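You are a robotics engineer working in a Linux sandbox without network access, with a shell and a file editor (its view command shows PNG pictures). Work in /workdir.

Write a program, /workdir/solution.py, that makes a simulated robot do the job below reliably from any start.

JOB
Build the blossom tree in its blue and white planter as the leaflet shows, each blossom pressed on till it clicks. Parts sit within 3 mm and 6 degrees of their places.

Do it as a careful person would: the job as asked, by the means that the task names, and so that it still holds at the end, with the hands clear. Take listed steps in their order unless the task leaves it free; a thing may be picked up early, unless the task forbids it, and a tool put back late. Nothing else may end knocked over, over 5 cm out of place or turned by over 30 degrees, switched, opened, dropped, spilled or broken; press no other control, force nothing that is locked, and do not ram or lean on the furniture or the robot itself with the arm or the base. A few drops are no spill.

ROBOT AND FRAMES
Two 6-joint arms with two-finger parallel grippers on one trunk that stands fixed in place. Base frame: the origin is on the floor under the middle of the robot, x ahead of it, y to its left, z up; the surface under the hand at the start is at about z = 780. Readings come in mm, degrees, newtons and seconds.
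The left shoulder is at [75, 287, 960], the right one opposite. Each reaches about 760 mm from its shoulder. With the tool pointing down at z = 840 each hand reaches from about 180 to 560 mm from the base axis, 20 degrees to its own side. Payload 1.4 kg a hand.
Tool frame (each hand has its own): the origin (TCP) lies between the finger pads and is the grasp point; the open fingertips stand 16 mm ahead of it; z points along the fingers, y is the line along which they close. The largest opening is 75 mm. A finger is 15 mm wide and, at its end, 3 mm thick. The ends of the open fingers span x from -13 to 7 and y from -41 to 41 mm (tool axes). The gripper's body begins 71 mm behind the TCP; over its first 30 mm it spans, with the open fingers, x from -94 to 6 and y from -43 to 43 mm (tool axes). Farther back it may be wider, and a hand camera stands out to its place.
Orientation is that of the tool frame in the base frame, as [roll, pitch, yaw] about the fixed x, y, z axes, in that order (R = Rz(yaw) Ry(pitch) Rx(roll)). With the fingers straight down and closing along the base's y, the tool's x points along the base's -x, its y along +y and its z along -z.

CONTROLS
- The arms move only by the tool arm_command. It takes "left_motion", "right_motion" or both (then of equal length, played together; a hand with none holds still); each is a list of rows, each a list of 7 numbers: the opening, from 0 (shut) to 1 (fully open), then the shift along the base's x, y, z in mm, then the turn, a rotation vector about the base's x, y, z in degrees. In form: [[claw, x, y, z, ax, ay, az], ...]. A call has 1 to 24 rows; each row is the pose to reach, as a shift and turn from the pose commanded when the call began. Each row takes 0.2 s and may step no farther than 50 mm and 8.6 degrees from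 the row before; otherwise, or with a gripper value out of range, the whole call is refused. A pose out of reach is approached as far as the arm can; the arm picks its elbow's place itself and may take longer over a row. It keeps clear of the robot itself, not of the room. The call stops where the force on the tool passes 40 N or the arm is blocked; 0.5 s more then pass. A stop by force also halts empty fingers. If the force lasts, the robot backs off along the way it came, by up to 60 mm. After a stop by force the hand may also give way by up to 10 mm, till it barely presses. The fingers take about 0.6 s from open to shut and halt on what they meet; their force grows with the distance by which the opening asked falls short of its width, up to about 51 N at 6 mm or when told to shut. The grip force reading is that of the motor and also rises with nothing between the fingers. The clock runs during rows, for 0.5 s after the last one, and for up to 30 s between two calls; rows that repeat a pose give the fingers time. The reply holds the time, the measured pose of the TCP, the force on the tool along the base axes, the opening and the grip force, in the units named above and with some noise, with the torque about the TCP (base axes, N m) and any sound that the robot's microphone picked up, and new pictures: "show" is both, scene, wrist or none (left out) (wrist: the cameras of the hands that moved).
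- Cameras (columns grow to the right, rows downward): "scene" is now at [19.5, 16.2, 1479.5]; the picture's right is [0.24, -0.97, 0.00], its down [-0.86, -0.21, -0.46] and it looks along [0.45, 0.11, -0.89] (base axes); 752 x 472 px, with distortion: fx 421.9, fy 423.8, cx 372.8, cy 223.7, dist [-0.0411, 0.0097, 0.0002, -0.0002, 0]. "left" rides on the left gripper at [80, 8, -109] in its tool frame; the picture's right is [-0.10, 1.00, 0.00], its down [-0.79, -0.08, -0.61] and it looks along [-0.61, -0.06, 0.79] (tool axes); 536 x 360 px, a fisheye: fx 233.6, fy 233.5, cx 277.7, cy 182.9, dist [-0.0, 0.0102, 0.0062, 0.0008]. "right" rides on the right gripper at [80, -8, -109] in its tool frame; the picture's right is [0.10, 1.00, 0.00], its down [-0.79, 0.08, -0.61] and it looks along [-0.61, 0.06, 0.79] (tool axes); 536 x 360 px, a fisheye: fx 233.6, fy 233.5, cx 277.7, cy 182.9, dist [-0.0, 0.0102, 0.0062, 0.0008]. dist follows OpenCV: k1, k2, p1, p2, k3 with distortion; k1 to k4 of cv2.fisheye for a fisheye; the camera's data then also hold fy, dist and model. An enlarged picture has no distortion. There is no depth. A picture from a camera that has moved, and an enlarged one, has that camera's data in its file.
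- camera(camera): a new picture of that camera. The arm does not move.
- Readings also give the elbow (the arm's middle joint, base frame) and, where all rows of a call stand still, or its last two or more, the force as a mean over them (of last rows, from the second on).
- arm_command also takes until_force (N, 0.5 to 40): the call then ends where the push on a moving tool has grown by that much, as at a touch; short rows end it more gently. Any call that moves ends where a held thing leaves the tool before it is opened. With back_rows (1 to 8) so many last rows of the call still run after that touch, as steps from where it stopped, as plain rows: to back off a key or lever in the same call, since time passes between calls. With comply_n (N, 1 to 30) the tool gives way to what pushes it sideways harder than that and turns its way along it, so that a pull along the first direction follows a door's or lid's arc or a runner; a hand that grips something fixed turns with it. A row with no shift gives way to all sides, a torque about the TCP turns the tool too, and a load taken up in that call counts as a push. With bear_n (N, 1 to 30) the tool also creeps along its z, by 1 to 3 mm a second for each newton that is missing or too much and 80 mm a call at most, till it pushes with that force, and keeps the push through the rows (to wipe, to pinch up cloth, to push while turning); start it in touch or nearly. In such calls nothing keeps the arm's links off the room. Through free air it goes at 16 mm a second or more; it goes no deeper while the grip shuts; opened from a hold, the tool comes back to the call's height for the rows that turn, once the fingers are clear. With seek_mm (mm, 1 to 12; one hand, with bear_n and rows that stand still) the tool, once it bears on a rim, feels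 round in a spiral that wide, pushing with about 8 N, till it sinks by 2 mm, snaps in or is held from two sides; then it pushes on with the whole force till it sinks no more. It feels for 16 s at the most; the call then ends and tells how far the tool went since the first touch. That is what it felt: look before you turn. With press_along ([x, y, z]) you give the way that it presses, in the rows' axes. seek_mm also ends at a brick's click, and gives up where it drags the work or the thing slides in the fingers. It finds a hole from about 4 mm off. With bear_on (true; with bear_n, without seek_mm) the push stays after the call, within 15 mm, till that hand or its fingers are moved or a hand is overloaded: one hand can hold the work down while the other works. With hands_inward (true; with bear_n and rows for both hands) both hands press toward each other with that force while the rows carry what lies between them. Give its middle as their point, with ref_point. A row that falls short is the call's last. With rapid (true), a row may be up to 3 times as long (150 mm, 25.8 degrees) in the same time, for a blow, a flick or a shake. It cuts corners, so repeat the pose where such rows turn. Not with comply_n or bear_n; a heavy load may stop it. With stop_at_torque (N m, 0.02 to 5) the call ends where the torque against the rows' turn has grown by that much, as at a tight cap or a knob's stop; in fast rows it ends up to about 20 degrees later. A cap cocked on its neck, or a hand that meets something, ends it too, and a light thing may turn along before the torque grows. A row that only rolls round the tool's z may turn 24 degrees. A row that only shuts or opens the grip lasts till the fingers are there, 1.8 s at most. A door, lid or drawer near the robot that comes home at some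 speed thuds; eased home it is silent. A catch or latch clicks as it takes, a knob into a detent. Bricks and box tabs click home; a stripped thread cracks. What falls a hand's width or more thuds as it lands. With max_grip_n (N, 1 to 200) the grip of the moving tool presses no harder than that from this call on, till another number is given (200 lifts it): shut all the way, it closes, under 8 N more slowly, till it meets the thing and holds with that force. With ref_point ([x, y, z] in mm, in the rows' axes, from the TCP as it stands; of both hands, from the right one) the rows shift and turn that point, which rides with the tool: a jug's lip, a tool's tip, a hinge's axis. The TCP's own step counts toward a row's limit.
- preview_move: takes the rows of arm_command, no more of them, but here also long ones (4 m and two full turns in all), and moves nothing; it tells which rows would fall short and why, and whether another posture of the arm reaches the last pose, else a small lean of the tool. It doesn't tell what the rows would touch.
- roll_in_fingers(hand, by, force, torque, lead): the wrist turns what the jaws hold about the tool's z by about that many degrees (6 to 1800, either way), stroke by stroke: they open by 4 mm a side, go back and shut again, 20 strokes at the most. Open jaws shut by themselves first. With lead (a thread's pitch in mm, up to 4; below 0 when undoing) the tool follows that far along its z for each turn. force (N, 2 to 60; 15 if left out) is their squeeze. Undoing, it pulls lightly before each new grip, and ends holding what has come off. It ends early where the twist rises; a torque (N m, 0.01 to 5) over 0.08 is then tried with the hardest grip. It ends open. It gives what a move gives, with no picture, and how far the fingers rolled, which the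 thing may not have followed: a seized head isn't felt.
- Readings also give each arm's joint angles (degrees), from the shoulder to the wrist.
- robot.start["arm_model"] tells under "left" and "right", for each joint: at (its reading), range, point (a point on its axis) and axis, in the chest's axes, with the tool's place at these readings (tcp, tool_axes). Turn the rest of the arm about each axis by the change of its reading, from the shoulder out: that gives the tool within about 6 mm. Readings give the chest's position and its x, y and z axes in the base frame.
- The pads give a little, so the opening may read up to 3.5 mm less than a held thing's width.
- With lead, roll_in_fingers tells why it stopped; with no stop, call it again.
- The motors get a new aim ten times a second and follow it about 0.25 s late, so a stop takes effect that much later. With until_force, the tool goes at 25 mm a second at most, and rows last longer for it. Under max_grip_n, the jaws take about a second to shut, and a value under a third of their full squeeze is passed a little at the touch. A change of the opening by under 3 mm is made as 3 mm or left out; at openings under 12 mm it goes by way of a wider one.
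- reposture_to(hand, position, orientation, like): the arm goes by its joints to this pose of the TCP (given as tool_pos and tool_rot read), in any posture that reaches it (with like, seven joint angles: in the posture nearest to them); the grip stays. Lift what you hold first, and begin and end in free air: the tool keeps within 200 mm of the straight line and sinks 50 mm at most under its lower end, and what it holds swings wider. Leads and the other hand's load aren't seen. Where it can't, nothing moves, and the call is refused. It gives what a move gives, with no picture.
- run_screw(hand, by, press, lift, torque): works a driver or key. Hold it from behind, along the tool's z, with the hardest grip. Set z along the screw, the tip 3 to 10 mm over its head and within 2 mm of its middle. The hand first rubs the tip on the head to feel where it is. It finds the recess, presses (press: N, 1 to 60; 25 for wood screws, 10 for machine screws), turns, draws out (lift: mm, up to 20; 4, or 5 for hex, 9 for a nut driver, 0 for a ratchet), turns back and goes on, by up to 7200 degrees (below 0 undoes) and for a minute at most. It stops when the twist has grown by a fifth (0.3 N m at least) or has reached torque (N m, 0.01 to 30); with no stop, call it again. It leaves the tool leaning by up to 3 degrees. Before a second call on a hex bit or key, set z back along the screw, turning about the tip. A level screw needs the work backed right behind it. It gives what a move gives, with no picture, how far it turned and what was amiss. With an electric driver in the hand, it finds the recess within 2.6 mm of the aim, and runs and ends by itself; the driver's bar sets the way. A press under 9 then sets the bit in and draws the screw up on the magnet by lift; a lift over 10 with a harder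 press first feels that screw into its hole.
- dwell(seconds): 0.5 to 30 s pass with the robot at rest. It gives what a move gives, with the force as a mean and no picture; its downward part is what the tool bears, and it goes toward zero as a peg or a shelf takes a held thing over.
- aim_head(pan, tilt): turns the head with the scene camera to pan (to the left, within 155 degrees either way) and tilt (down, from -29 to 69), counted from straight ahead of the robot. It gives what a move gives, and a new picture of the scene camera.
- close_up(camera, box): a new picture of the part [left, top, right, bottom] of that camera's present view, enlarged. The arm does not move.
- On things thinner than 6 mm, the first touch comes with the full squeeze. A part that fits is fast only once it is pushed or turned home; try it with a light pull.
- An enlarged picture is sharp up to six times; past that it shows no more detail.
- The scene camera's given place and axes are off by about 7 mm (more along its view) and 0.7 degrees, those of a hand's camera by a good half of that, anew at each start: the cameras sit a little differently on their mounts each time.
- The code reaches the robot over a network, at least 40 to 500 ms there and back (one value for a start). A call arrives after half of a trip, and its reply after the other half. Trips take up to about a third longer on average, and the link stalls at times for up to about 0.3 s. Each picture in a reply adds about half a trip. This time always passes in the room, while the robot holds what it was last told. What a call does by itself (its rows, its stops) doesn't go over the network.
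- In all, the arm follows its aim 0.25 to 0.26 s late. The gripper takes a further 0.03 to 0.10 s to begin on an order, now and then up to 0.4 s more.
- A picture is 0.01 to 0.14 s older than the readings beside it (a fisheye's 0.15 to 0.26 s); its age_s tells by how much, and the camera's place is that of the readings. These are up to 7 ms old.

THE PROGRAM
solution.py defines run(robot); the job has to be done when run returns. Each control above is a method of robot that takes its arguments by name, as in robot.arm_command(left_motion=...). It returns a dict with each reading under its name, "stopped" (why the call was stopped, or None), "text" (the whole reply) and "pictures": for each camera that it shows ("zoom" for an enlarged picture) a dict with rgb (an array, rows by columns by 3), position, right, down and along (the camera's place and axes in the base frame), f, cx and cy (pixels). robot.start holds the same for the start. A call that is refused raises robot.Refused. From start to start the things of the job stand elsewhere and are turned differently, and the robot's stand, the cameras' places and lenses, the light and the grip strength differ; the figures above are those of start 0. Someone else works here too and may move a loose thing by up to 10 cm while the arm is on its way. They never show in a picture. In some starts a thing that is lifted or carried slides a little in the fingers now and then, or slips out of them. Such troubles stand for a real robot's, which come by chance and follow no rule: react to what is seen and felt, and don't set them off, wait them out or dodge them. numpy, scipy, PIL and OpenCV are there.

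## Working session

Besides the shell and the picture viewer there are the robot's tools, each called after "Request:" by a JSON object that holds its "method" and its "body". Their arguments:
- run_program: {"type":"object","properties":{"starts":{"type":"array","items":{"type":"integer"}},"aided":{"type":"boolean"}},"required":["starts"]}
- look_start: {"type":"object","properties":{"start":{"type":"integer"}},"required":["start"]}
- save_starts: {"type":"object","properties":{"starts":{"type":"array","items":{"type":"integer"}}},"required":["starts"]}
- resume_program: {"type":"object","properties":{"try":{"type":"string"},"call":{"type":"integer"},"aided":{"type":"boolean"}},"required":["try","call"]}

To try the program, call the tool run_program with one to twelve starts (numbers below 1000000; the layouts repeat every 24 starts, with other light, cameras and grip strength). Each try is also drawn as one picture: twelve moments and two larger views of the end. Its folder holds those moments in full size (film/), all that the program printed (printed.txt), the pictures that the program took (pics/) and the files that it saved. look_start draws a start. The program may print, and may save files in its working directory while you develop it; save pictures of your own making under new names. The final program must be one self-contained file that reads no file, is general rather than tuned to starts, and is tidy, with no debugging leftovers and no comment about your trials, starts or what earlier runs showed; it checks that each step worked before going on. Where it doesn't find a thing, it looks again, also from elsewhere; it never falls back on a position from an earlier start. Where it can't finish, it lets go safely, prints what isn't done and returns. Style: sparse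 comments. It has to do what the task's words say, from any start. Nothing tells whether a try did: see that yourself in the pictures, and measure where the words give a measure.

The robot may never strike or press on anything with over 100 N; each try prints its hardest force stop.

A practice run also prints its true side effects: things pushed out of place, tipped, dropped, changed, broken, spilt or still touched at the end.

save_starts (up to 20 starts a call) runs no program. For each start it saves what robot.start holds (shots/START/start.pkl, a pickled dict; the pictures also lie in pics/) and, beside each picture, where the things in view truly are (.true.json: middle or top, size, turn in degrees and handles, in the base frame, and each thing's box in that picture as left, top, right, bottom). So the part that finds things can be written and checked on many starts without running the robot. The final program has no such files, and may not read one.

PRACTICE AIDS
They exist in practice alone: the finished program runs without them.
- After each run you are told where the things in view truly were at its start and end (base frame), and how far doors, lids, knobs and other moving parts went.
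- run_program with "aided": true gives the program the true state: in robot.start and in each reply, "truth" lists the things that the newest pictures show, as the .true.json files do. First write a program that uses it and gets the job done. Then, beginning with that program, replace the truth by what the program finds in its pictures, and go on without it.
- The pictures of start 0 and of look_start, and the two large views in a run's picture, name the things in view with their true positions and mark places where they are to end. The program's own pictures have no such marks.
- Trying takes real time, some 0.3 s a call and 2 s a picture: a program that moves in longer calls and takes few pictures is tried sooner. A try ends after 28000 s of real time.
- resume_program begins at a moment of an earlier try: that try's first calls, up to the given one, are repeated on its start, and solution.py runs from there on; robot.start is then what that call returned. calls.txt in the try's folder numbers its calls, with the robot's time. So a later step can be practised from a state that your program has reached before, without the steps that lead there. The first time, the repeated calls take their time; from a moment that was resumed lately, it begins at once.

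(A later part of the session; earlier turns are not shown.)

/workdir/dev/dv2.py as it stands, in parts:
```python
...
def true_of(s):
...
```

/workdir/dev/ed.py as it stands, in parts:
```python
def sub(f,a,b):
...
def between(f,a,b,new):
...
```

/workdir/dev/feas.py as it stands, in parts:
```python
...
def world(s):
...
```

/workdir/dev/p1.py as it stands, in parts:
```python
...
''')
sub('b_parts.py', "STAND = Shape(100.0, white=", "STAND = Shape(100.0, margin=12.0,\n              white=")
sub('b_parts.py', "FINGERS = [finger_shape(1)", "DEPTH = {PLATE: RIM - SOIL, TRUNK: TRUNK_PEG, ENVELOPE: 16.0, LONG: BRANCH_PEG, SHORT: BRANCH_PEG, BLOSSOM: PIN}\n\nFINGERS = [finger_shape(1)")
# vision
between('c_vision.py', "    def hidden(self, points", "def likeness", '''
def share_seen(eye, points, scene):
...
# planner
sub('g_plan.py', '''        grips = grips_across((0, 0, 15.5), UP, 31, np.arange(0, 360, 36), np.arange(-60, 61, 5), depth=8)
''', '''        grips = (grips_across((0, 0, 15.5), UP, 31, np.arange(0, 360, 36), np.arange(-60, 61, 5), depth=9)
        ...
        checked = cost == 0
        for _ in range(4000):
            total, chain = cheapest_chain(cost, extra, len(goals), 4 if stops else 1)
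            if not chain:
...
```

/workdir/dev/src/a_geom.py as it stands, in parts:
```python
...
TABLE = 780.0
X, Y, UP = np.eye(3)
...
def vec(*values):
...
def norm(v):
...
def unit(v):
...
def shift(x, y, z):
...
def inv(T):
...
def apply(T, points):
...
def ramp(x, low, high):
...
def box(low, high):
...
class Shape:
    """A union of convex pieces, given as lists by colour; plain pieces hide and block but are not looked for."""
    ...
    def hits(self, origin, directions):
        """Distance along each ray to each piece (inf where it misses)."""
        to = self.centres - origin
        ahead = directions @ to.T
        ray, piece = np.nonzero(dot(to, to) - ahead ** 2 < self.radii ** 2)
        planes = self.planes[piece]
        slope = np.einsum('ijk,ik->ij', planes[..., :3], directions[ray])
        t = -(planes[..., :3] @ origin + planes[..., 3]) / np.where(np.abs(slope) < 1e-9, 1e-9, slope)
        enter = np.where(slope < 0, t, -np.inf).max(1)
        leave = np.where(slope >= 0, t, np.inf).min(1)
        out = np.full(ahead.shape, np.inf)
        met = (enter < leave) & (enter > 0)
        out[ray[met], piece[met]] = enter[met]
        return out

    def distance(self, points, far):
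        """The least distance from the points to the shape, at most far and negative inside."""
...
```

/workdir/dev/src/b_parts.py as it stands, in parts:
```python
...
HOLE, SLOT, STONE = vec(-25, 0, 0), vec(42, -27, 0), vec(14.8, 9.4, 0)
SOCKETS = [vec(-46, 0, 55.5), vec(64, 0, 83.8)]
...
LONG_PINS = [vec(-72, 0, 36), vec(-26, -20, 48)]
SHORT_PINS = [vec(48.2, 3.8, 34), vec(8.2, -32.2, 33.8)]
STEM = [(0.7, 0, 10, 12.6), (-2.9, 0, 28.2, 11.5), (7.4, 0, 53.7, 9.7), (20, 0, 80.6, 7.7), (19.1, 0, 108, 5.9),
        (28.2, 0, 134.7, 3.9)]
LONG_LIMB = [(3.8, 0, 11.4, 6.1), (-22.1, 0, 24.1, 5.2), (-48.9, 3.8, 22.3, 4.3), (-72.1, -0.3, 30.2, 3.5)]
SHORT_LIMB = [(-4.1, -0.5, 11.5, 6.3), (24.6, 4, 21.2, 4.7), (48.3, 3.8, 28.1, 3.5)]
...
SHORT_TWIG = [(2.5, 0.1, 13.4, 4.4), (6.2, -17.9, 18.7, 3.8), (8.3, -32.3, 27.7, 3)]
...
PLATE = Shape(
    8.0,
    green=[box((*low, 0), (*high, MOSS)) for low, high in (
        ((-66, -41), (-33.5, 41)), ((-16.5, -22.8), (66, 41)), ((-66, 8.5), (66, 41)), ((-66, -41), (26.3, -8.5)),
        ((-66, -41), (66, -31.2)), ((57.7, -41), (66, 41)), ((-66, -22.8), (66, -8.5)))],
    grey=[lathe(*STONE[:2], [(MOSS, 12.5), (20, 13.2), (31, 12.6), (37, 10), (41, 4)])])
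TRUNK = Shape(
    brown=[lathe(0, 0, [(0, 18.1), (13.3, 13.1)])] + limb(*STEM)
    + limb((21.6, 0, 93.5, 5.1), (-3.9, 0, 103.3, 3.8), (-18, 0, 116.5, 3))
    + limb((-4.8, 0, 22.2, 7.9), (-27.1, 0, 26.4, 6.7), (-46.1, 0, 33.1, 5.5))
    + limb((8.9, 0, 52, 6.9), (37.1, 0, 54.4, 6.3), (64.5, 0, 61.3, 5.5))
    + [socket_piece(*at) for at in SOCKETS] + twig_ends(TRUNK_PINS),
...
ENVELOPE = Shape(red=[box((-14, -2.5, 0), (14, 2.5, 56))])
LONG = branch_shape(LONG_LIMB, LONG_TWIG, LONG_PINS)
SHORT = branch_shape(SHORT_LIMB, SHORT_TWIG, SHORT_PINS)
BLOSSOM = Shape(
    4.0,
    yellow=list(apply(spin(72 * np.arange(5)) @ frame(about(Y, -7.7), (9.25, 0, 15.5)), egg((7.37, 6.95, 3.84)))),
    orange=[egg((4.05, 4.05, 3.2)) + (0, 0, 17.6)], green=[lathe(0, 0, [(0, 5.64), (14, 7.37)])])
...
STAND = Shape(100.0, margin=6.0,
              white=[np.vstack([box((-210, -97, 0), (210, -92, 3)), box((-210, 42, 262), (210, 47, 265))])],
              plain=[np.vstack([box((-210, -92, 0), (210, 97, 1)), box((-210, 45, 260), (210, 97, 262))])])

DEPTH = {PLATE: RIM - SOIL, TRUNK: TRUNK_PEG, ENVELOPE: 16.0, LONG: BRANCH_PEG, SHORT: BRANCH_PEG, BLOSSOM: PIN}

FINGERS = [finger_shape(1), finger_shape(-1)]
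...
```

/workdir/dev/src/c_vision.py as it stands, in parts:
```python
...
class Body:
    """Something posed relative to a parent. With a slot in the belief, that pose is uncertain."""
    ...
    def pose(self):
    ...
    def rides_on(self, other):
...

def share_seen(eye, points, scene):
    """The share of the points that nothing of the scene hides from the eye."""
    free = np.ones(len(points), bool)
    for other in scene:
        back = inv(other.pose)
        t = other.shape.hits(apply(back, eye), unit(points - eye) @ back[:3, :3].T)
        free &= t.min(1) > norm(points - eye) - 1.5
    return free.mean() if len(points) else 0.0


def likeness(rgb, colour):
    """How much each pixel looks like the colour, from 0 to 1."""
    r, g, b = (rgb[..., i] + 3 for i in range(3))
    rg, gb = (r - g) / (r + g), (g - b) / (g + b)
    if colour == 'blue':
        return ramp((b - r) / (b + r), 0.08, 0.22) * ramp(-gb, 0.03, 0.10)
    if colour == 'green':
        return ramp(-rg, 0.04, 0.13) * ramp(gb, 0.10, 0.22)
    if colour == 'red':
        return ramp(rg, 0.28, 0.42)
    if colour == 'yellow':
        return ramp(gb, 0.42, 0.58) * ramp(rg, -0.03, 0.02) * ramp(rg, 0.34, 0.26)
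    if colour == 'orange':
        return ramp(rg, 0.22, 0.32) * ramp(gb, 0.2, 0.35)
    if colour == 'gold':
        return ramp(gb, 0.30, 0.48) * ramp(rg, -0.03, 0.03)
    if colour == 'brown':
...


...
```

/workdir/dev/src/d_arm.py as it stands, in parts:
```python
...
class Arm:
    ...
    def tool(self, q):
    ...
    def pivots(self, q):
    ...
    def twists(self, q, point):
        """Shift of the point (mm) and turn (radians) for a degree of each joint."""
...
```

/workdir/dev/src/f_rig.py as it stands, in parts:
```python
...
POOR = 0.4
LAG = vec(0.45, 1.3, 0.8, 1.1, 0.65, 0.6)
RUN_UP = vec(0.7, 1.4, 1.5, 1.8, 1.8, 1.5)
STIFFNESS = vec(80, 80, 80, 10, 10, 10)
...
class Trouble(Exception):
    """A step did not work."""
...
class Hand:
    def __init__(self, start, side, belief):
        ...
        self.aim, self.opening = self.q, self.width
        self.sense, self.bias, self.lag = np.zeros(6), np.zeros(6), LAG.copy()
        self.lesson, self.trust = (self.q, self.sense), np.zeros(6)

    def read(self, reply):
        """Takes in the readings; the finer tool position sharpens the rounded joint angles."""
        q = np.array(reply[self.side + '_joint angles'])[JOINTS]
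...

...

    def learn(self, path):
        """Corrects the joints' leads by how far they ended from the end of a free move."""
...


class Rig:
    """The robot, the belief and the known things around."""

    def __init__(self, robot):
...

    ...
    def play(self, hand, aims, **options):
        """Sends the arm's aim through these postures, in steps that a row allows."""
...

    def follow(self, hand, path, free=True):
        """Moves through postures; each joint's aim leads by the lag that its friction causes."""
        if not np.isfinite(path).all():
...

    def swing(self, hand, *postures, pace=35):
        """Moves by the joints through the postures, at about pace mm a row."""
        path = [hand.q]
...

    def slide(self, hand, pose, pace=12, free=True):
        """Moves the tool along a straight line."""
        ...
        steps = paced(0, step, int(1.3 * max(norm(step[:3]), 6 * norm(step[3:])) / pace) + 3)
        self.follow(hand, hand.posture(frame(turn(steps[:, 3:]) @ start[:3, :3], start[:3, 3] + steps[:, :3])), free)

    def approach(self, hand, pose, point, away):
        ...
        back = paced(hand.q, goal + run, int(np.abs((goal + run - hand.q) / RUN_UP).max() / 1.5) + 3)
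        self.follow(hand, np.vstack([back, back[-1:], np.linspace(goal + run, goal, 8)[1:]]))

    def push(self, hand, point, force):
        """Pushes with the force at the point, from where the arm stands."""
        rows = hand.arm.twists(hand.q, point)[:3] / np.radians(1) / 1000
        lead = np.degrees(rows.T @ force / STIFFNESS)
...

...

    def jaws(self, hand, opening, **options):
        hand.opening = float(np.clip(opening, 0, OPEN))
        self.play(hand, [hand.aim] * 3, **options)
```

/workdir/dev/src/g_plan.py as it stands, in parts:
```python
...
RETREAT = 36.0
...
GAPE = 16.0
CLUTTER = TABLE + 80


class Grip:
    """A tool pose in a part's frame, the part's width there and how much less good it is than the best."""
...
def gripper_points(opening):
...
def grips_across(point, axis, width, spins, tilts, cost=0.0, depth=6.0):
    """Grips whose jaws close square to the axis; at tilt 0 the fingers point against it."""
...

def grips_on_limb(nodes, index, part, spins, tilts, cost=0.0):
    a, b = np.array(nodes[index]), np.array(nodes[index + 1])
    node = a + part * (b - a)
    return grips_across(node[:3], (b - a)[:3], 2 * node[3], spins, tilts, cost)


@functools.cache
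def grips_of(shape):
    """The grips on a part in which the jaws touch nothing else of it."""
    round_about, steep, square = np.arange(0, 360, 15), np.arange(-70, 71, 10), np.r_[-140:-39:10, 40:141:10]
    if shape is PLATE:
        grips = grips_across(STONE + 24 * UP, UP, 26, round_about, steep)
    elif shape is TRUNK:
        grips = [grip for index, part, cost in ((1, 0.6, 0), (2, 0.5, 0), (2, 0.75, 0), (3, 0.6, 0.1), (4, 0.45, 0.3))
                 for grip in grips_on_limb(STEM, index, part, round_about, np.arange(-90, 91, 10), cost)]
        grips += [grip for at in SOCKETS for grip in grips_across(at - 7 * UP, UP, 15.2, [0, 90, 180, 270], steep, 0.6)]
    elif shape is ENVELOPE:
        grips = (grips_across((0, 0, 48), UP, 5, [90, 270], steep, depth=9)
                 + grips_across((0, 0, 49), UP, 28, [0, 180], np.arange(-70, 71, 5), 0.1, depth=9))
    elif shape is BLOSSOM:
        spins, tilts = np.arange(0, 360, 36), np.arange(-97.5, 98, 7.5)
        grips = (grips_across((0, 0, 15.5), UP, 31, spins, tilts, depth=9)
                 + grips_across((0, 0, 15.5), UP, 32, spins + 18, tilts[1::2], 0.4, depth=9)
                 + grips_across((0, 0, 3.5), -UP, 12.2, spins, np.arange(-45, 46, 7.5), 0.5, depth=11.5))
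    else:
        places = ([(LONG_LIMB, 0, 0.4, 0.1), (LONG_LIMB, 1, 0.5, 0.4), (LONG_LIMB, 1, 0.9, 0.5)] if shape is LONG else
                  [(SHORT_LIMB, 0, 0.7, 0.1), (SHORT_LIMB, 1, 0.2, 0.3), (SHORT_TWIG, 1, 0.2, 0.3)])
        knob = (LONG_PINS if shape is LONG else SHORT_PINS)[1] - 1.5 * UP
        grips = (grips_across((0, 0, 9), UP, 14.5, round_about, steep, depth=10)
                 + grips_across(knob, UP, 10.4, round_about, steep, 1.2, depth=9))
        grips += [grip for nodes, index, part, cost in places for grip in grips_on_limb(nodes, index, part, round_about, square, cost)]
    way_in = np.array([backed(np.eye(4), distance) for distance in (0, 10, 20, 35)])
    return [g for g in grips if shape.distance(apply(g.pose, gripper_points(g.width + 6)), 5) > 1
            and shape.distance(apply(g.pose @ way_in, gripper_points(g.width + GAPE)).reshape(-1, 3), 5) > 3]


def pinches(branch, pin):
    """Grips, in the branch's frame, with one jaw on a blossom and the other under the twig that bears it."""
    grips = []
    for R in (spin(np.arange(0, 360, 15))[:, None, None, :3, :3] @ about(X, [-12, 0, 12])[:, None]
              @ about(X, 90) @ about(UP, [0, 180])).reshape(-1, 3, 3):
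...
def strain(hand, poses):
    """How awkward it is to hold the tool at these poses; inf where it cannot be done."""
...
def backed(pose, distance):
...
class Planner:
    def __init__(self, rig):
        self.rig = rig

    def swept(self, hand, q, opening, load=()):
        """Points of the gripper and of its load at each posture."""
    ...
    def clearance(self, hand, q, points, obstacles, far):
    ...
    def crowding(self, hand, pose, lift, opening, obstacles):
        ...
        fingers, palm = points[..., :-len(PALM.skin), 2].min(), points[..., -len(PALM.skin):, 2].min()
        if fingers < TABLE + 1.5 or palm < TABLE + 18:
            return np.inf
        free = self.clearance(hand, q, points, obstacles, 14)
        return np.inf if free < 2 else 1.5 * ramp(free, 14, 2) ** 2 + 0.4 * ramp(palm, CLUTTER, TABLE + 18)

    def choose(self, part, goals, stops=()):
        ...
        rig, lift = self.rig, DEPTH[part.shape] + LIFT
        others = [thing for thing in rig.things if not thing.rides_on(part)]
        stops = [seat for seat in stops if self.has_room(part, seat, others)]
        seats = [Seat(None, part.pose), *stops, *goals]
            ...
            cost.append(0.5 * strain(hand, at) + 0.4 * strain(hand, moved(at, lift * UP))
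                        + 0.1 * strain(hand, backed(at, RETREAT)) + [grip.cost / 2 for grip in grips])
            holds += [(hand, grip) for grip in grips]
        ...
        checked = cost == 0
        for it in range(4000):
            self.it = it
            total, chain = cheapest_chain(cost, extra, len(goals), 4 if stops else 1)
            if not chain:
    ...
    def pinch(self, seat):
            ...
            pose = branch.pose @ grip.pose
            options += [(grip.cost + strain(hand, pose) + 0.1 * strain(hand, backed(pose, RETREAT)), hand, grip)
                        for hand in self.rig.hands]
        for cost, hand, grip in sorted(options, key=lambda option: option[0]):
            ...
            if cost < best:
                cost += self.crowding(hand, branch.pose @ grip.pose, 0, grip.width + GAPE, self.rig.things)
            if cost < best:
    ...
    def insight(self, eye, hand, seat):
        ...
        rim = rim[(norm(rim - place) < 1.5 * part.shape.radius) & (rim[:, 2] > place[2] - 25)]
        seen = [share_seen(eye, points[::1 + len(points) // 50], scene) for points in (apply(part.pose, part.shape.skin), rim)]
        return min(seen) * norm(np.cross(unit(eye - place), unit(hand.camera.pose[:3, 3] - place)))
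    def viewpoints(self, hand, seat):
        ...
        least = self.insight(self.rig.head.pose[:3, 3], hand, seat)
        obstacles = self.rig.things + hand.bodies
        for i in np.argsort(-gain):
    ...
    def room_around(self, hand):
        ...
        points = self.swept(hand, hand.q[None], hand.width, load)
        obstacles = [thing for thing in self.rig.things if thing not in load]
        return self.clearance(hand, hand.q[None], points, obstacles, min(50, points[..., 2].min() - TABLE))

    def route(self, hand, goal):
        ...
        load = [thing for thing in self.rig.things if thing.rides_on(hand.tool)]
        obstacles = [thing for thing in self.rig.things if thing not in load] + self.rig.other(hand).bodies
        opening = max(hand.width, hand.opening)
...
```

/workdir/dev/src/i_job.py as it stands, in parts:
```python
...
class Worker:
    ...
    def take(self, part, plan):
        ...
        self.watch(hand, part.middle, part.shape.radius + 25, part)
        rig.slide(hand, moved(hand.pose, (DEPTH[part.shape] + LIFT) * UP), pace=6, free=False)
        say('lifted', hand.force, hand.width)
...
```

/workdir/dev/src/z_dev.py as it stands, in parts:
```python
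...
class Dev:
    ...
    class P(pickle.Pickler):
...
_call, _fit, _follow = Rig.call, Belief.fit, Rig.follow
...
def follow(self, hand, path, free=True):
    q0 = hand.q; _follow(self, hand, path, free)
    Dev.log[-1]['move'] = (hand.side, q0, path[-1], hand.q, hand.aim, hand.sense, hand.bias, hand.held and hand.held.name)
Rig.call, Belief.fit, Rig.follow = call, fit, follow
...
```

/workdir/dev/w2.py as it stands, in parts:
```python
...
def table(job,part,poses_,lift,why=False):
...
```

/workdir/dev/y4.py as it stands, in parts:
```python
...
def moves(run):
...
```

View /workdir/dev/m.png

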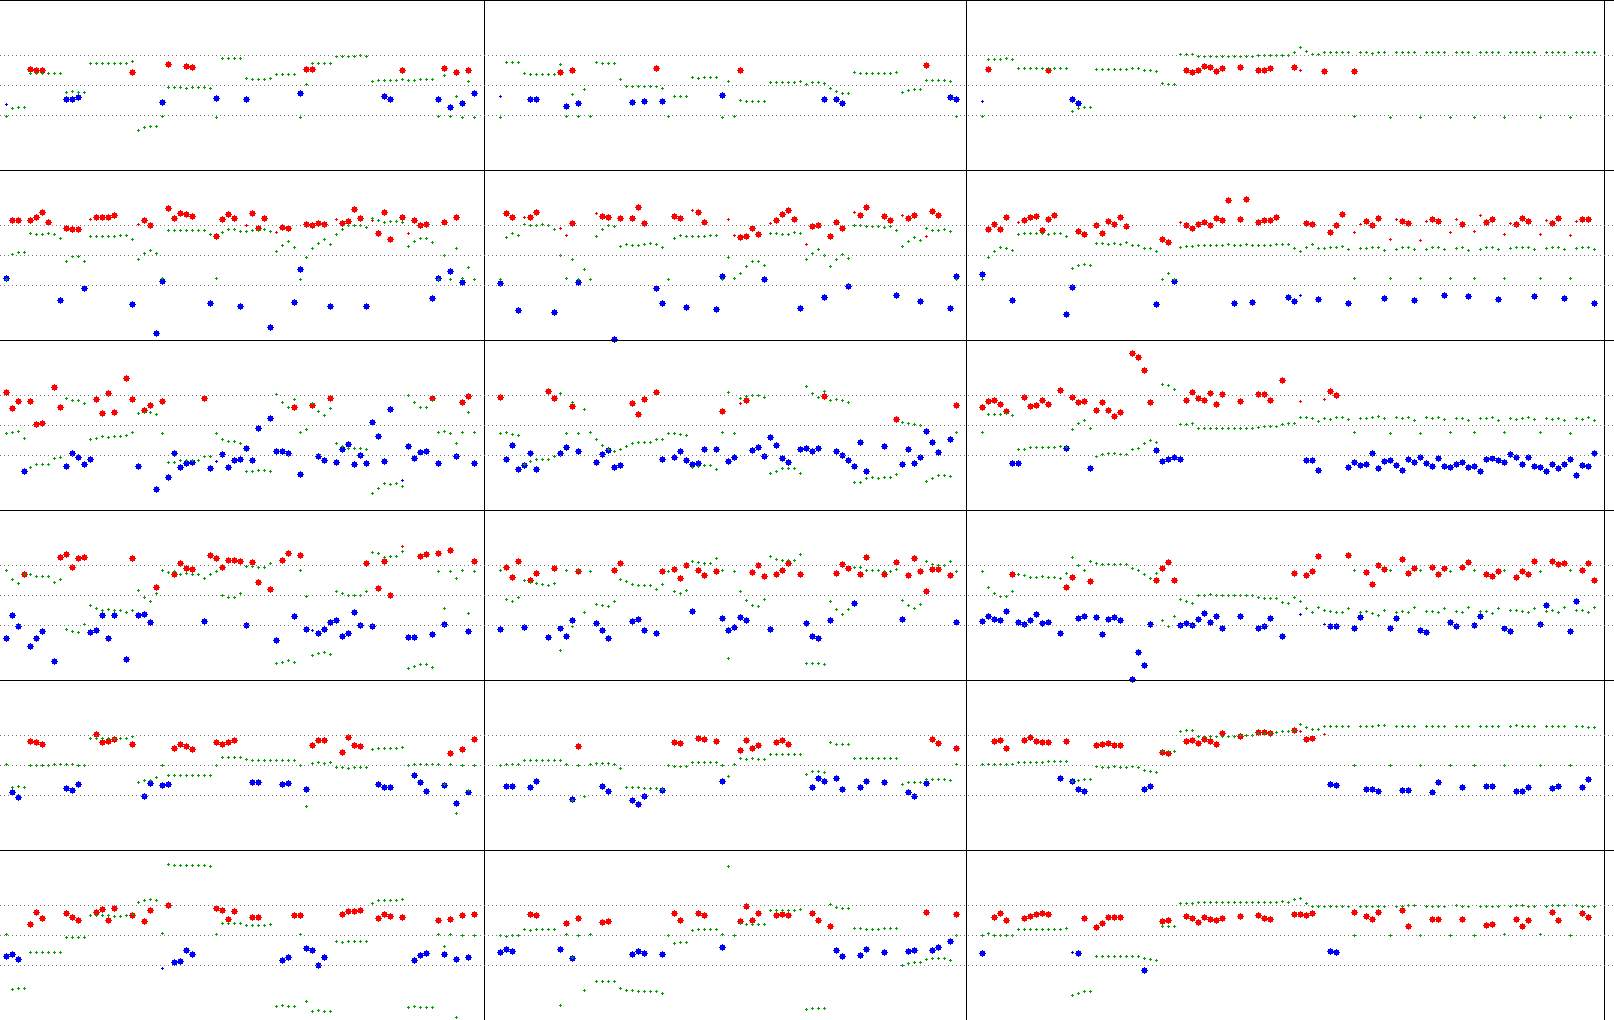

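```bash
cd /workdir/dev; cat > y5.py <<'E'
from y4 import *
D=[]
for run in ('28:1','28:2','26','25','24'):
    try: M=moves(run)
    except Exception as ex: print(run,ex); continue
    for n,s,q,lead,sense,r,v,held in M:
        arm=A[s]; P=arm.pivots(q); T=arm.tool(q)
        com=apply(T,(-30,0,-100))
        tw=arm.twists(q,com)[2]/np.radians(1)
        t2=arm.twists(q,P[3])[2]/np.radians(1); te=arm.twists(q,P[2])[2]/np.radians(1)
        D.append((q,lead,sense,r,v,tw,t2,te,run+s))
for j in range(6):
  for sg in (1,-1):
    S=[d for d in D if d[2][j]==sg and d[3][j]>1 and d[4][j]<.6 and abs(d[1][j])<2.3]
    y=np.array([d[1][j] for d in S]); X_=np.array([[1,d[5][j]/100] for d in S])
    c=np.linalg.lstsq(X_,y,rcond=None)[0]
    F=[d for d in D if d[2][j]==sg and d[3][j]>1 and d[4][j]>=.6 and abs(d[1][j])<2.3]
    print(j,sg,len(S),'mean %.2f sd %.2f'%(y.mean(),y.std()),'fit',c,'res %.2f'%(y-X_@c).std(),'lever',X_[:,1].min().round(1),X_[:,1].max().round(1),'| fast',len(F),np.round(np.mean([d[1][j] for d in F] or [0]),2),{k:round(float(np.mean([d[1][j]-(c[0]+c[1]*d[5][j]/100) for d in S if d[8]==k])),2) for k in sorted({d[8] for d in S})}.values())
E
python3 y5.py | sed 's/dict_values//'
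```

```text
0 1 51 mean 0.51 sd 0.07 fit [0.51 0.  ] res 0.07 lever -0.0 -0.0 | fast 1 0.49 ([-0.01, -0.01, -0.08, -0.08, -0.04, 0.01, 0.01, 0.01, 0.01])
0 -1 42 mean -0.50 sd 0.16 fit [-0.5  0. ] res 0.16 lever -0.0 -0.0 | fast 3 -0.53 ([0.11, -0.16, 0.41, -0.64, 0.14, -0.04, 0.02, -0.03, -0.05, 0.03])
1 1 239 mean 1.17 sd 0.25 fit [ 0.23 -0.22] res 0.19 lever -5.3 -2.1 | fast 48 0.99 ([-0.02, 0.03, 0.11, 0.11, 0.07, 0.06, -0.08, 0.03, 0.01])
1 -1 79 mean -1.30 sd 0.53 fit [0.26 0.44] res 0.35 lever -5.0 -2.3 | fast 1 -1.33 ([-0.05, -0.01, -0.02, 1.26, 0.13, -0.08, 0.03, -0.02, -0.13, -0.01])
2 1 145 mean 0.75 sd 0.32 fit [ 0.75 -0.  ] res 0.32 lever -3.7 -2.3 | fast 4 0.82 ([-0.05, -0.05, -0.11, -0.28, 0.31, -0.02, -0.01, 0.12, 0.18])
2 -1 211 mean -1.15 sd 0.35 fit [-0.43  0.25] res 0.35 lever -3.4 -2.3 | fast 2 -1.52 ([-0.17, 0.01, -0.17, 0.09, -0.2, 0.14, 0.12, 0.15, -0.11, -0.22])
3 1 159 mean 0.91 sd 0.30 fit [ 0.57 -0.47] res 0.27 lever -1.4 0.2 | fast 1 1.6 ([0.13, -0.18, 0.25, 0.06, 0.24, -0.12, 0.04, -0.07, -0.11])
3 -1 198 mean -1.05 sd 0.36 fit [-0.72  0.42] res 0.34 lever -1.4 -0.3 | fast 5 -1.06 ([-0.07, -0.09, 0.03, 0.18, -0.13, -0.05, 0.07, 0.05, 0.05])
4 1 139 mean 0.75 sd 0.20 fit [0.67 0.73] res 0.18 lever -0.3 0.3 | fast 2 1.05 ([0.01, -0.09, 0.01, -0.2, 0.01, -0.18, 0.02, 0.03, 0.01])
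4 -1 108 mean -0.74 sd 0.21 fit [-0.74  0.27] res 0.20 lever -0.4 0.3 | fast 0 0.0 ([0.04, -0.06, 0.13, -0.93, 0.1, 0.16, 0.01, -0.03, -0.07])
5 1 146 mean 0.62 sd 0.14 fit [0.63 1.18] res 0.14 lever -0.1 0.1 | fast 0 0.0 ([0.07, 0.05, -0.1, 0.06, 0.04, 0.0, -0.06])
5 -1 111 mean -0.67 sd 0.17 fit [-0.66  0.33] res 0.16 lever -0.1 0.1 | fast 2 -0.84 ([-0.02, 0.04, 0.08, -0.65, -0.06, -0.04, -0.05, 0.12, -0.05, 0.19])
```

```bash
cd /workdir/dev; cp -r src old/src_ctx5; cat ed.py
python3 - <<'E'
from ed import *
sub('src/a_geom.py','met = (enter < leave) & (enter > 0)','met = (enter < leave) & (enter > 35)')
sub('src/a_geom.py','"""Distance along each ray to each piece (inf where it misses)."""','"""Distance along each ray to each piece; inf where it misses or is as near as a camera\'s own housing."""')
f='src/f_rig.py'
sub(f,"LAG = vec(0.45, 1.3, 0.8, 1.1, 0.65, 0.6)\n","""LEADS = np.array([[-0.5, 0.26, -0.43, -0.72, -0.74, -0.67], [0.5, 0.23, 0.75, 0.57, 0.74, 0.62]])
LEADS_BY_LEVER = np.array([[0, -4.4, -2.5, -4.2, 0, 0], [0, 2.2, 0, 4.7, 0, 0]])
""")
between(f,"        self.sense, self.bias, self.lag = ","\n    def read(","""        self.sense, self.learnt, self.trust = np.zeros(6), np.zeros((2, 6)), np.zeros((2, 6))
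""")
between(f,"    def learn(self, path):","\n\nclass Rig:",'''    def levers(self, q, point):
        """Torque (N m) on each joint for a newton along each base axis at the point."""
        return np.degrees(self.arm.twists(q, point)[:3].T) / 1000

    def lead(self, q, sense):
        """How far the aim must lie ahead of each joint, for friction and weight, as it runs in the sense or rests."""
        lever = np.abs(self.levers(q, apply(self.arm.tool(q), (-30, 0, -100)))[:, 2])
        back, forth = LEADS + LEADS_BY_LEVER * lever + self.learnt
        return (back + forth) / 2 + sense * (forth - back) / 2

    def learn(self, goal):
        """Corrects the leads by how far the joints ended from the goal of a steady run."""
        used = (self.sense > 0).astype(int), np.arange(6)
        self.learnt[used] -= 0.45 * np.clip(self.q - goal, -1.2, 1.2) / (1 + self.trust[used])
        self.trust[used] = np.minimum(self.trust[used] + 0.5, 1)

    def burden(self, goal, point):
        """The weight at the point that would keep the joints as far from the goal as they are."""
        give = np.degrees(self.levers(self.q, point)[:, 2] / STIFFNESS)
        return (goal - self.q) @ give / (give @ give)
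''')
between(f,"    def follow(self, hand, path, free=True):","\n    def swing(",'''    def follow(self, hand, path):
        """Moves through postures, each joint's aim leading it."""
        if not np.isfinite(path).all():
            raise Trouble(f'the {hand.side} arm cannot reach that far')
        kept = np.exp(-np.abs(path[-1] - hand.q).max() / 15)
        hand.learnt, hand.trust = hand.learnt * (0.25 + 0.75 * kept), hand.trust * kept
        senses, moving = [], np.abs(path - hand.q).max(0) > 0.05
        for step in np.diff(np.vstack([hand.q, path]), axis=0):
            hand.sense = np.where(np.abs(step) > 0.01, np.sign(step), hand.sense)
            senses.append(hand.sense * moving)
        aims = path + hand.lead(path[-1], np.array(senses))
        self.play(hand, [*aims, aims[-1], aims[-1], path[-1] + hand.lead(path[-1], 0)])
''')
sub(f,"def slide(self, hand, pose, pace=12, free=True):","def slide(self, hand, pose, pace=12):")
sub(f,"start[:3, 3] + steps[:, :3])), free)","start[:3, 3] + steps[:, :3])))")
sub(f,"np.linspace(goal + run, goal, 8)[1:]]))\n","np.linspace(goal + run, goal, 8)[1:]]))\n        hand.learn(goal)\n")
between(f,"        rows = hand.arm.twists(hand.q, point)[:3] / np.radians(1)","\n    def jaws(",'''        strained = np.degrees(hand.levers(hand.q, point) @ force / STIFFNESS)
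        hand.sense, share = np.sign(strained), vec(0.4, 0.7, 1, 1, 1)[:, None]
        self.play(hand, hand.q + share * strained + hand.lead(hand.q, 0.7 * share * np.clip(strained, -1, 1)))

    def relax(self, hand):
        self.play(hand, [hand.q + hand.lead(hand.q, 0)] * 2)
''')
f='src/z_dev.py'
sub(f,"def follow(self, hand, path, free=True):\n    q0 = hand.q; _follow(self, hand, path, free)","def follow(self, hand, path):\n    q0 = hand.q; _follow(self, hand, path)")
sub(f,"hand.sense, hand.bias, hand.held","hand.sense, hand.learnt.copy(), hand.held")
E
sed -i 's/, free=False//' src/i_job.py; sed -n '/def learn/,/^class Rig/p' src/f_rig.py; cat feas.py ff.sh
```

```text
def sub(f,a,b):
    f='/workdir/dev/src/'+f if '/' not in f else f
    s=open(f).read(); assert s.count(a)==1,(f,s.count(a),a); open(f,'w').write(s.replace(a,b))
def between(f,a,b,new):
    f='/workdir/dev/src/'+f if '/' not in f else f
    s=open(f).read(); i=s.index(a); j=s.index(b,i+1) if b else len(s); open(f,'w').write(s[:i]+new+s[j:])
    def learn(self, goal):
        """Corrects the leads by how far the joints ended from the goal of a steady run."""
        used = (self.sense > 0).astype(int), np.arange(6)
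        self.learnt[used] -= 0.45 * np.clip(self.q - goal, -1.2, 1.2) / (1 + self.trust[used])
        self.trust[used] = np.minimum(self.trust[used] + 0.5, 1)

    def burden(self, goal, point):
        """The weight at the point that would keep the joints as far from the goal as they are."""
        give = np.degrees(self.levers(self.q, point)[:, 2] / STIFFNESS)
        return (goal - self.q) @ give / (give @ give)


class Rig:
from dv2 import *
class FakeRobot:
    def __init__(s,st): s.start=st
def world(s):
    os.chdir('/tmp'); st=shot(s); job=Job(FakeRobot(st)); rig=job.rig; T=true_of(s)
    def put(b,t):
        b.local=frame(about(UP,t['yaw']),t['centre'])@frame(p=-b.shape.middle); rig.things.append(b)
        if b.shape is BLOSSOM and t['tilt']>20:
            r=spin({0:76}.get(s,t['yaw']))@ways_to_lie(BLOSSOM)[t['tilt']>100]; b.local=moved(r,vec(*t['centre'][:2],780)-apply(r,BLOSSOM.middle)*(1,1,0))
    g=lambda n:[t for t in T if t['name']==n]
    K=job.racked[0]; put(job.planter,g('planter')[0]); put(job.steps[0].parts[0],g('moss plate')[0]); put(K,g('tree trunk')[0]); K.local[2,3]=818
    for b,t in zip(job.blossoms,g('blossom')): put(b,t)
    for t in g('blossom tree leaflet')[:1]: put(Body(shape=STAND),t)
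    job.rack.local=frame(about(UP,yaw_of(K.pose)),K.pose[:3,3])@shift(20,-55,-RACK_TOP); rig.things+=[job.rack]+job.racked[1:]
    for b in job.racked: b.parent=job.rack; b.local=shift(*ON_RACK[b.shape],RACK_TOP)
    for h in rig.hands: pose_hand(h,PARK)
    return job
def pose_hand(h,q):
    h.q=q.copy(); h.belief.drive(h.tool,h.q)
    for body, link in zip(h.limbs, h.arm.links(h.q)[1:]): body.local = link
def describe(p):
    g=p.grip.pose
    return '%s%.1f w%.0f t%.0f'%(p.hand.side[0],p.cost,p.grip.width,180-tilt_of(g))
if __name__=='__main__':
  for s in map(int,sys.argv[1:]) if sys.argv[1:] else range(24):
    job=world(s); o=[];t0=time.time(); M=job.steps[0].parts[0]; job.clearings=[apply(M.pose,(x,0,0))[:2] for x in (0,-50,50)]
    for step in job.steps:
        d=''
        if step is job.steps[1]:
            for b in job.hemmed_in():
                p=job.planner.choose(b,job.table_stops(b,job.clearings[:3])); d+='(NOC)' if p is None else '(C%.1f)'%p.cost
                if p: b.local=p.seat.local
        if not any(p in job.rig.things and p.parent in(None,job.rack) for p in step.parts): o.append('-'); continue
        for i in range(5):
            try: part,p=job.choose(step)
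            except Trouble: d+='NONE'; part=step.parts[0]; p=Plan(None,None,step.goals[0],0); 
            else: d+=describe(p) if part.shape is not BLOSSOM else '%s%.1f'%(p.hand.side[0],p.cost)
            if 'NONE' in d and part.shape is BLOSSOM: break
            part.parent,part.local=p.seat.parent,p.seat.local
            if p.seat in step.goals: step.part=part; break
            d+='>T ' if p.seat.parent is None else '>S '
            if part.shape is BLOSSOM and abs(tilt_of(part.pose)-90)<1: r=spin(yaw_of(part.pose@frame(about(Y,90))))@ways_to_lie(BLOSSOM)[0]; part.local=moved(r,vec(*part.pose[:2,3],780)); d+='!'
        if part.shape is BLOSSOM and step.base.shape is not TRUNK: p=job.pinch_plan(step); d+='[%s]'%('NO' if p is None else '%s%.1f'%(p.hand.side[0],p.cost))
        o.append(d)
    print('%2d'%s,'|'.join(o),'%.0fs'%(time.time()-t0),flush=True)
cd /workdir/dev; (python3 feas.py 0 2 4 6 8 10 12 14 16 18 20 22 > /tmp/f1.txt 2>&1 & python3 feas.py 1 3 5 7 9 11 13 15 17 19 21 23 > /tmp/f2.txt 2>&1; wait); cat /tmp/f1.txt /tmp/f2.txt | sort -n
```

```bash
cd /workdir/dev; python3 - <<'E'
from ed import *
sub('b_parts.py',"\nDEPTH = {","BACKDROP = Shape(300.0, plain=[box((0, -900, 0), (400, 900, 72))])\n\nDEPTH = {")
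f='g_plan.py'
between(f,"def grips_on_limb(","\n\ndef pinches(",'''def grips_on_limb(nodes, index, part, spins, tilts, cost=0.0):
    """Deep grips on a limb, and shallow ones for when it lies on the table."""
    a, b = np.array(nodes[index]), np.array(nodes[index + 1])
    node = a + part * (b - a)
    return (grips_across(node[:3], (b - a)[:3], 2 * node[3], spins, tilts, cost)
            + grips_across(node[:3], (b - a)[:3], 2 * node[3], spins[::2], tilts[::2], cost + 1.5, depth=12.5))


def in_sight(shape, grip):
    """The area of the gripped part that the hand's camera sees past the fingers."""
    points = apply(inv(grip.pose), shape.skin[::1 + len(shape.skin) // 250])
    fingers = [Body(shift(0, side * grip.width / 2, 0), shape=finger) for side, finger in zip((1, -1), FINGERS)]
    rays = unit(points[unhidden(EYE, points, fingers)] - EYE)
    return len(np.unique(np.floor(rays * 25) @ (1, 100, 10000)))


@functools.cache
def grips_of(shape):
    """The grips on a part in which the jaws touch nothing else of it."""
    round_about, steep, square = np.arange(0, 360, 15), np.arange(-70, 71, 10), np.r_[-140:-39:10, 40:141:10]
    if shape is PLATE:
        grips = grips_across(STONE + 24 * UP, UP, 26, round_about, steep)
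    elif shape is TRUNK:
        grips = [grip for index, part, cost in ((1, 0.6, 0), (2, 0.5, 0), (2, 0.75, 0), (3, 0.6, 0.1), (4, 0.45, 0.3))
                 for grip in grips_on_limb(STEM, index, part, round_about, np.arange(-90, 91, 10), cost)]
        grips += [grip for at in SOCKETS for grip in grips_across(at - 7 * UP, UP, 15.2, [0, 90, 180, 270], steep, 1.0)]
    elif shape is ENVELOPE:
        grips = (grips_across((0, 0, 48), UP, 5, [90, 270], steep, depth=9)
                 + grips_across((0, 0, 49), UP, 28, [0, 180], np.arange(-70, 71, 5), 0.1, depth=9)
                 + grips_across((0, 0, 44), UP, 28, [0, 180], np.r_[-90:-44:5, 45:91:5], 2.0, depth=15))
    elif shape is BLOSSOM:
        spins, tilts = np.arange(0, 360, 36), np.arange(-97.5, 98, 7.5)
        grips = (grips_across((0, 0, 15.5), UP, 31, spins, tilts, depth=9)
                 + grips_across((0, 0, 15.5), UP, 32, spins + 18, tilts[1::2], 0.4, depth=9)
                 + grips_across((0, 0, 3.5), -UP, 12.2, spins, np.arange(-45, 46, 7.5), 0.5, depth=11.5))
    else:
        places = ([(LONG_LIMB, 0, 0.4, 0.4), (LONG_LIMB, 1, 0.5, 1.0), (LONG_LIMB, 1, 0.9, 1.2)] if shape is LONG else
                  [(SHORT_LIMB, 0, 0.7, 0.6), (SHORT_LIMB, 1, 0.2, 0.9), (SHORT_TWIG, 1, 0.2, 0.9)])
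        knob = (LONG_PINS if shape is LONG else SHORT_PINS)[1] - 1.5 * UP
        grips = (grips_across((0, 0, 9), UP, 14.5, round_about, steep, depth=10)
                 + grips_across(knob, UP, 10.4, round_about, steep, 1.5, depth=9))
        grips += [grip for nodes, index, part, cost in places for grip in grips_on_limb(nodes, index, part, round_about, square, cost)]
    way_in = np.array([backed(np.eye(4), distance) for distance in (0, 10, 20, 35)])
    grips = [g for g in grips if shape.distance(apply(g.pose, gripper_points(g.width + 6)), 5) > 1
             and shape.distance(apply(g.pose @ way_in, gripper_points(g.width + GAPE)).reshape(-1, 3), 5) > 3]
    areas = np.array([in_sight(shape, grip) for grip in grips])
    return [Grip(g.pose, g.width, g.cost + 1.5 * ramp(area / np.percentile(areas, 90), 0.55, 0.2)) for g, area in zip(grips, areas)]
''')
sub(f,"CLUTTER = TABLE + 80\n","CLUTTER = TABLE + 80\nEYE = vec(80, 0, -109)\n")
sub(f,'''        self.rig = rig

''','''        self.rig, self.failures = rig, []

    def obstacles(self, *without):
        """The known things, but for those that ride on the given ones, and whatever may stand behind them all."""
        things = self.rig.things
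        far = max((apply(t.pose, t.shape.points)[:, 0].max() for t in things if t.parent is None and t.shape is not STAND), default=600)
        return [t for t in things if not any(map(t.rides_on, without))] + [Body(shift(far + 8, 0, TABLE), shape=BACKDROP)]

    def dislike(self, hand, poses):
        """A cost for tool poses near those at which this hand has failed before."""
        offs = [(poses - pose)[..., :3, :] / (0.7, 0.7, 0.7, 15) for failed, pose in self.failures if failed is hand]
        return sum(1.2 * np.exp(-np.square(off).sum((-1, -2))) for off in offs)

''')
sub(f,"if fingers < TABLE + 1.5 or palm","if fingers < TABLE or palm")
sub(f,"+ 0.4 * ramp(palm, CLUTTER, TABLE + 18)","+ 0.4 * ramp(palm, CLUTTER, TABLE + 18) + ramp(fingers, TABLE + 3, TABLE)")
sub(f,"        others = [thing for thing in rig.things if not thing.rides_on(part)]\n","        others = self.obstacles(part)\n")
sub(f,"+ 0.1 * strain(hand, backed(at, RETREAT)) + [grip.cost / 2 for grip in grips])","+ 0.1 * strain(hand, backed(at, RETREAT)) + self.dislike(hand, at) + [grip.cost / 2 for grip in grips])")
sub(f,"        for it in range(4000):\n            self.it = it\n","        for _ in range(4000):\n")
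sub(f,"""            options += [(grip.cost + strain(hand, pose) + 0.1 * strain(hand, backed(pose, RETREAT)), hand, grip)
                        for hand in self.rig.hands]""","""            options += [(grip.cost + strain(hand, pose) + 0.1 * strain(hand, backed(pose, RETREAT)) + self.dislike(hand, pose),
                         hand, grip) for hand in self.rig.hands]""")
sub(f,"grip.width + GAPE, self.rig.things)","grip.width + GAPE, self.obstacles())")
sub(f,"obstacles = self.rig.things + hand.bodies","obstacles = self.obstacles() + hand.bodies")
sub(f,"""        obstacles = [thing for thing in self.rig.things if thing not in load]
        return self.clearance(hand, hand.q[None], points, obstacles, min(""","""        return self.clearance(hand, hand.q[None], points, self.obstacles(hand.tool), min(""")
sub(f,"obstacles = [thing for thing in self.rig.things if thing not in load] + self.rig.other(hand).bodies","obstacles = self.obstacles(hand.tool) + self.rig.other(hand).bodies")
sub(f,"seen = [share_seen(eye, points[::1 + len(points) // 50], scene) for points","seen = [share_seen(eye, points[::1 + len(points) // 50], scene) for points")
between('c_vision.py',"def share_seen(","\n\ndef likeness",'''def unhidden(eye, points, scene):
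    """Which of the points nothing of the scene hides from the eye."""
    free = np.ones(len(points), bool)
    for other in scene:
        back = inv(other.pose)
        t = other.shape.hits(apply(back, eye), unit(points - eye) @ back[:3, :3].T)
        free &= t.min(1) > norm(points - eye) - 1.5
    return free


def share_seen(eye, points, scene):
    return unhidden(eye, points, scene).sum() / max(len(points), 1)
''')
E
cat > y6.py <<'E'
from feas import *
for sh in (PLATE,TRUNK,ENVELOPE,LONG,SHORT,BLOSSOM):
    t0=time.time(); G=grips_of(sh); c=np.array([g.cost for g in G]); print(len(G),np.percentile(c,[0,10,50,90,100]),'%.1fs'%(time.time()-t0))
o=[]
for s in range(24):
    job=world(s); far=job.planner.obstacles()[-1].pose[0,3]
    p=[t['centre'][0]-min(t['size'][:2])/2 for t in true_of(s) if t['name']=='parcel']
    o.append('%d:%.0f'%(s,min(p+[999])-far))
print(*o)
E
python3 y6.py; bash ff.sh
```

```text
302 [0.   0.   0.   0.   0.56] 0.5s
834 [0.   0.   0.67 1.8  3.3 ] 2.6s
128 [0.1  0.1  0.98 2.   2.93] 0.1s
762 [0.   0.65 1.5  2.5  3.47] 1.4s
856 [0.29 0.9  1.04 2.4  3.35] 1.5s
520 [0.   0.   0.03 0.5  0.68] 0.4s
0:497 1:7 2:530 3:343 4:16 5:0 6:10 7:14 8:4 9:-6 10:467 11:8 12:-23 13:11 14:5 15:388 16:19 17:20 18:454 19:19 20:2 21:22 22:14 23:23
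 0 l0.1 w26 t20|l0.5 w10 t26|l2.9 w28 t55|l1.7 w10 t20|l1.8 w10 t20|l0.0[r2.7]|r0.0[r1.9]|l0.2[r2.4]|r0.2[r1.7]|l0.6|r7.6>T l1.7 13s
 1 r0.5 w26 t30|l1.4 w10 t38|l2.6 w28 t55|l1.8 w9 t31|l2.7 w9 t34|l0.4[l2.5]|r0.5[r1.9]|l1.2[l1.7]|r0.7[r1.7]|l1.6|r1.5 9s
 2 l0.1 w26 t20|l0.5 w10 t25|l3.0 w28 t55|l1.6 w10 t20|l1.5 w9 t22|l0.0[r2.7]|r0.0[r2.0]|l0.2[r2.4]|r0.6[r1.8]|l1.2|l2.1 6s
 3 r0.5 w26 t30|l1.6 w10 t43|l2.6 w28 t55|l1.8 w9 t31|l2.8 w10 t40|l0.8[l2.5]|r0.6[r1.9]|l3.1[l1.7]|r1.0[r1.7]|r2.8|r2.8 3s
 4 r0.0 w26 t20|(C2.1)l0.4 w10 t25|l2.9 w28 t55|l1.6 w10 t20|l1.5 w9 t34|l0.0[l2.6]|r0.0[l1.9]|l0.3[l1.9]|r0.1[r2.2]|r0.2|r0.7 4s
 5 l0.4 w26 t20|(C2.0)(C2.1)l0.8 w17 t25|l2.2 w28 t5|l2.3 w9 t21|l1.8 w9 t19|r0.0[r4.6]|l0.1[l3.8]|r0.0[l2.4]|l0.1[l1.9]|r0.0|l0.9 5s
 6 l0.1 w26 t20|(C2.0)l0.5 w10 t25|l3.0 w28 t55|l1.7 w10 t20|l2.0 w9 t34|l0.1[r2.5]|r0.0[r2.1]|r1.2[l2.0]|r1.0[r1.9]|r1.9|r1.9 8s
 7 r0.4 w26 t20|l1.2 w10 t38|l2.7 w28 t55|l1.8 w10 t46|l2.6 w10 t40|l0.2[l2.5]|r0.3[r1.9]|l2.2[l1.7]|r0.7[r1.7]|l2.0|r1.1 3s
 8 r0.1 w26 t20|l0.6 w10 t29|l2.6 w28 t55|l1.6 w10 t20|l1.7 w9 t34|l0.0[l2.5]|r0.0[l1.9]|l0.4[l1.7]|r0.2[r1.7]|r1.0|r1.5 4s
 9 l0.1 w26 t20|(C2.1)l0.5 w10 t25|l2.7 w28 t55|l1.6 w10 t20|l1.8 w9 t34|l0.0[l2.7]|r0.0[l2.0]|l0.2[l2.0]|r0.1[r2.1]|l0.0|r0.1 4s
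10 l0.1 w26 t20|(C2.2)(C2.1)(C2.1)(C6.1)l0.8 w17 t25|l1.8 w28 t5|l2.4 w9 t21|l1.9 w9 t19|r0.1[NO]|l0.1[l3.4]|r0.1[r1.7]|l0.5[l1.9]|l2.1|l2.3 11s
11 l0.1 w26 t20|l0.7 w10 t29|l2.6 w28 t55|l1.6 w10 t20|l1.9 w9 t34|l0.0[l2.5]|l0.5[l1.8]|l0.4[l1.7]|r1.6[r1.7]|l1.8|l2.5 4s
12 r0.6 w26 t20|(C2.6)l3.6 w10 t45|l4.0 w28 t20>T r1.8 w28 t5|l5.7 w9 t31>S r1.9 w10 t20|l2.7 w9 t19|r0.0[NO]|r0.0[l3.0]|r0.1[l2.7]|l0.0[l1.7]|r0.3|r0.4 6s
13 l0.1 w26 t20|(C2.8)l0.6 w10 t29|l2.8 w28 t55|l1.6 w10 t20|l1.6 w9 t34|l0.1[l2.5]|r0.0[r1.8]|l0.2[l1.8]|r0.3[r1.7]|l0.3|r1.3 5s
14 r0.3 w26 t20|l0.5 w10 t26|l2.9 w28 t55|l1.7 w10 t20|l1.9 w7 t18|l0.0[r2.7]|l0.0[r1.9]|l0.2[r2.4]|l0.3[r1.6]|l1.4|r1.9 6s
15 l0.4 w26 t20|l3.3 w10 t31>S l0.6 w17 t25|l8.1 w28 t20>T l6.0 w5 t50|l2.8 w9 t21|l3.4 w9 t24|l0.6[NO]|l0.2[l3.7]|r0.0[r1.7]|l0.0[l1.8]|l0.4|r2.0 7s
16 r0.1 w26 t20|l1.1 w10 t35|r2.9 w28 t55|l1.6 w10 t20|r2.0 w10 t30|l0.0[l2.5]|r0.0[r1.9]|l0.2[l1.7]|r0.1[r1.7]|r0.8|r1.0 3s
17 r0.1 w26 t20|(C3.6)(C2.1)l0.4 w10 t25|l3.0 w28 t55|l1.6 w10 t20|l1.6 w9 t34|r0.0[r2.6]|r0.0[l2.1]|l0.2[l2.1]|r0.3[r2.2]|r0.4|r1.0 8s
18 r0.1 w26 t20|l1.9 w10 t44|r2.8 w28 t60|l2.0 w10 t20|r2.7 w10 t40|r0.0[l2.4]|r0.0[r2.0]|l0.1[l1.6]|r0.1[r1.8]|r0.2|r0.4 3s
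19 l0.0 w26 t20|l0.4 w10 t25|l2.9 w28 t55|l1.6 w10 t20|l1.8 w9 t34|l0.0[r2.7]|r0.0[l2.0]|r1.4[l2.1]|r0.1[r2.0]|r1.7|r12.6>T !r1.7 7s
20 l0.1 w26 t20|(C2.6)l0.5 w10 t25|l2.9 w28 t55|l1.7 w10 t20|l1.6 w9 t22|l0.0[r2.6]|r0.0[r1.9]|l0.2[r2.3]|r0.1[r1.7]|l0.4|r1.5 6s
21 r0.2 w26 t20|(C2.6)l1.2 w10 t35|l2.7 w28 t55|l1.6 w10 t20|r2.6 w9 t36|l0.0[l2.4]|r0.2[r1.8]|l1.2[l1.7]|r1.6[r1.7]|r2.6|NONE 7s
22 r0.6 w26 t20|l0.5 w10 t25|l2.9 w28 t10|l1.7 w10 t20|l1.7 w10 t20|l0.1[r2.5]|l0.0[r1.8]|l0.2[r2.1]|l0.5[r1.7]|l0.7|r2.4 4s
23 l0.4 w26 t20|l0.8 w10 t29|l2.6 w28 t55|l1.7 w10 t20|l1.8 w9 t34|l0.1[l2.5]|r0.4[l1.9]|l0.7[l1.7]|r0.8[r1.6]|l0.6|r1.8 4s
```

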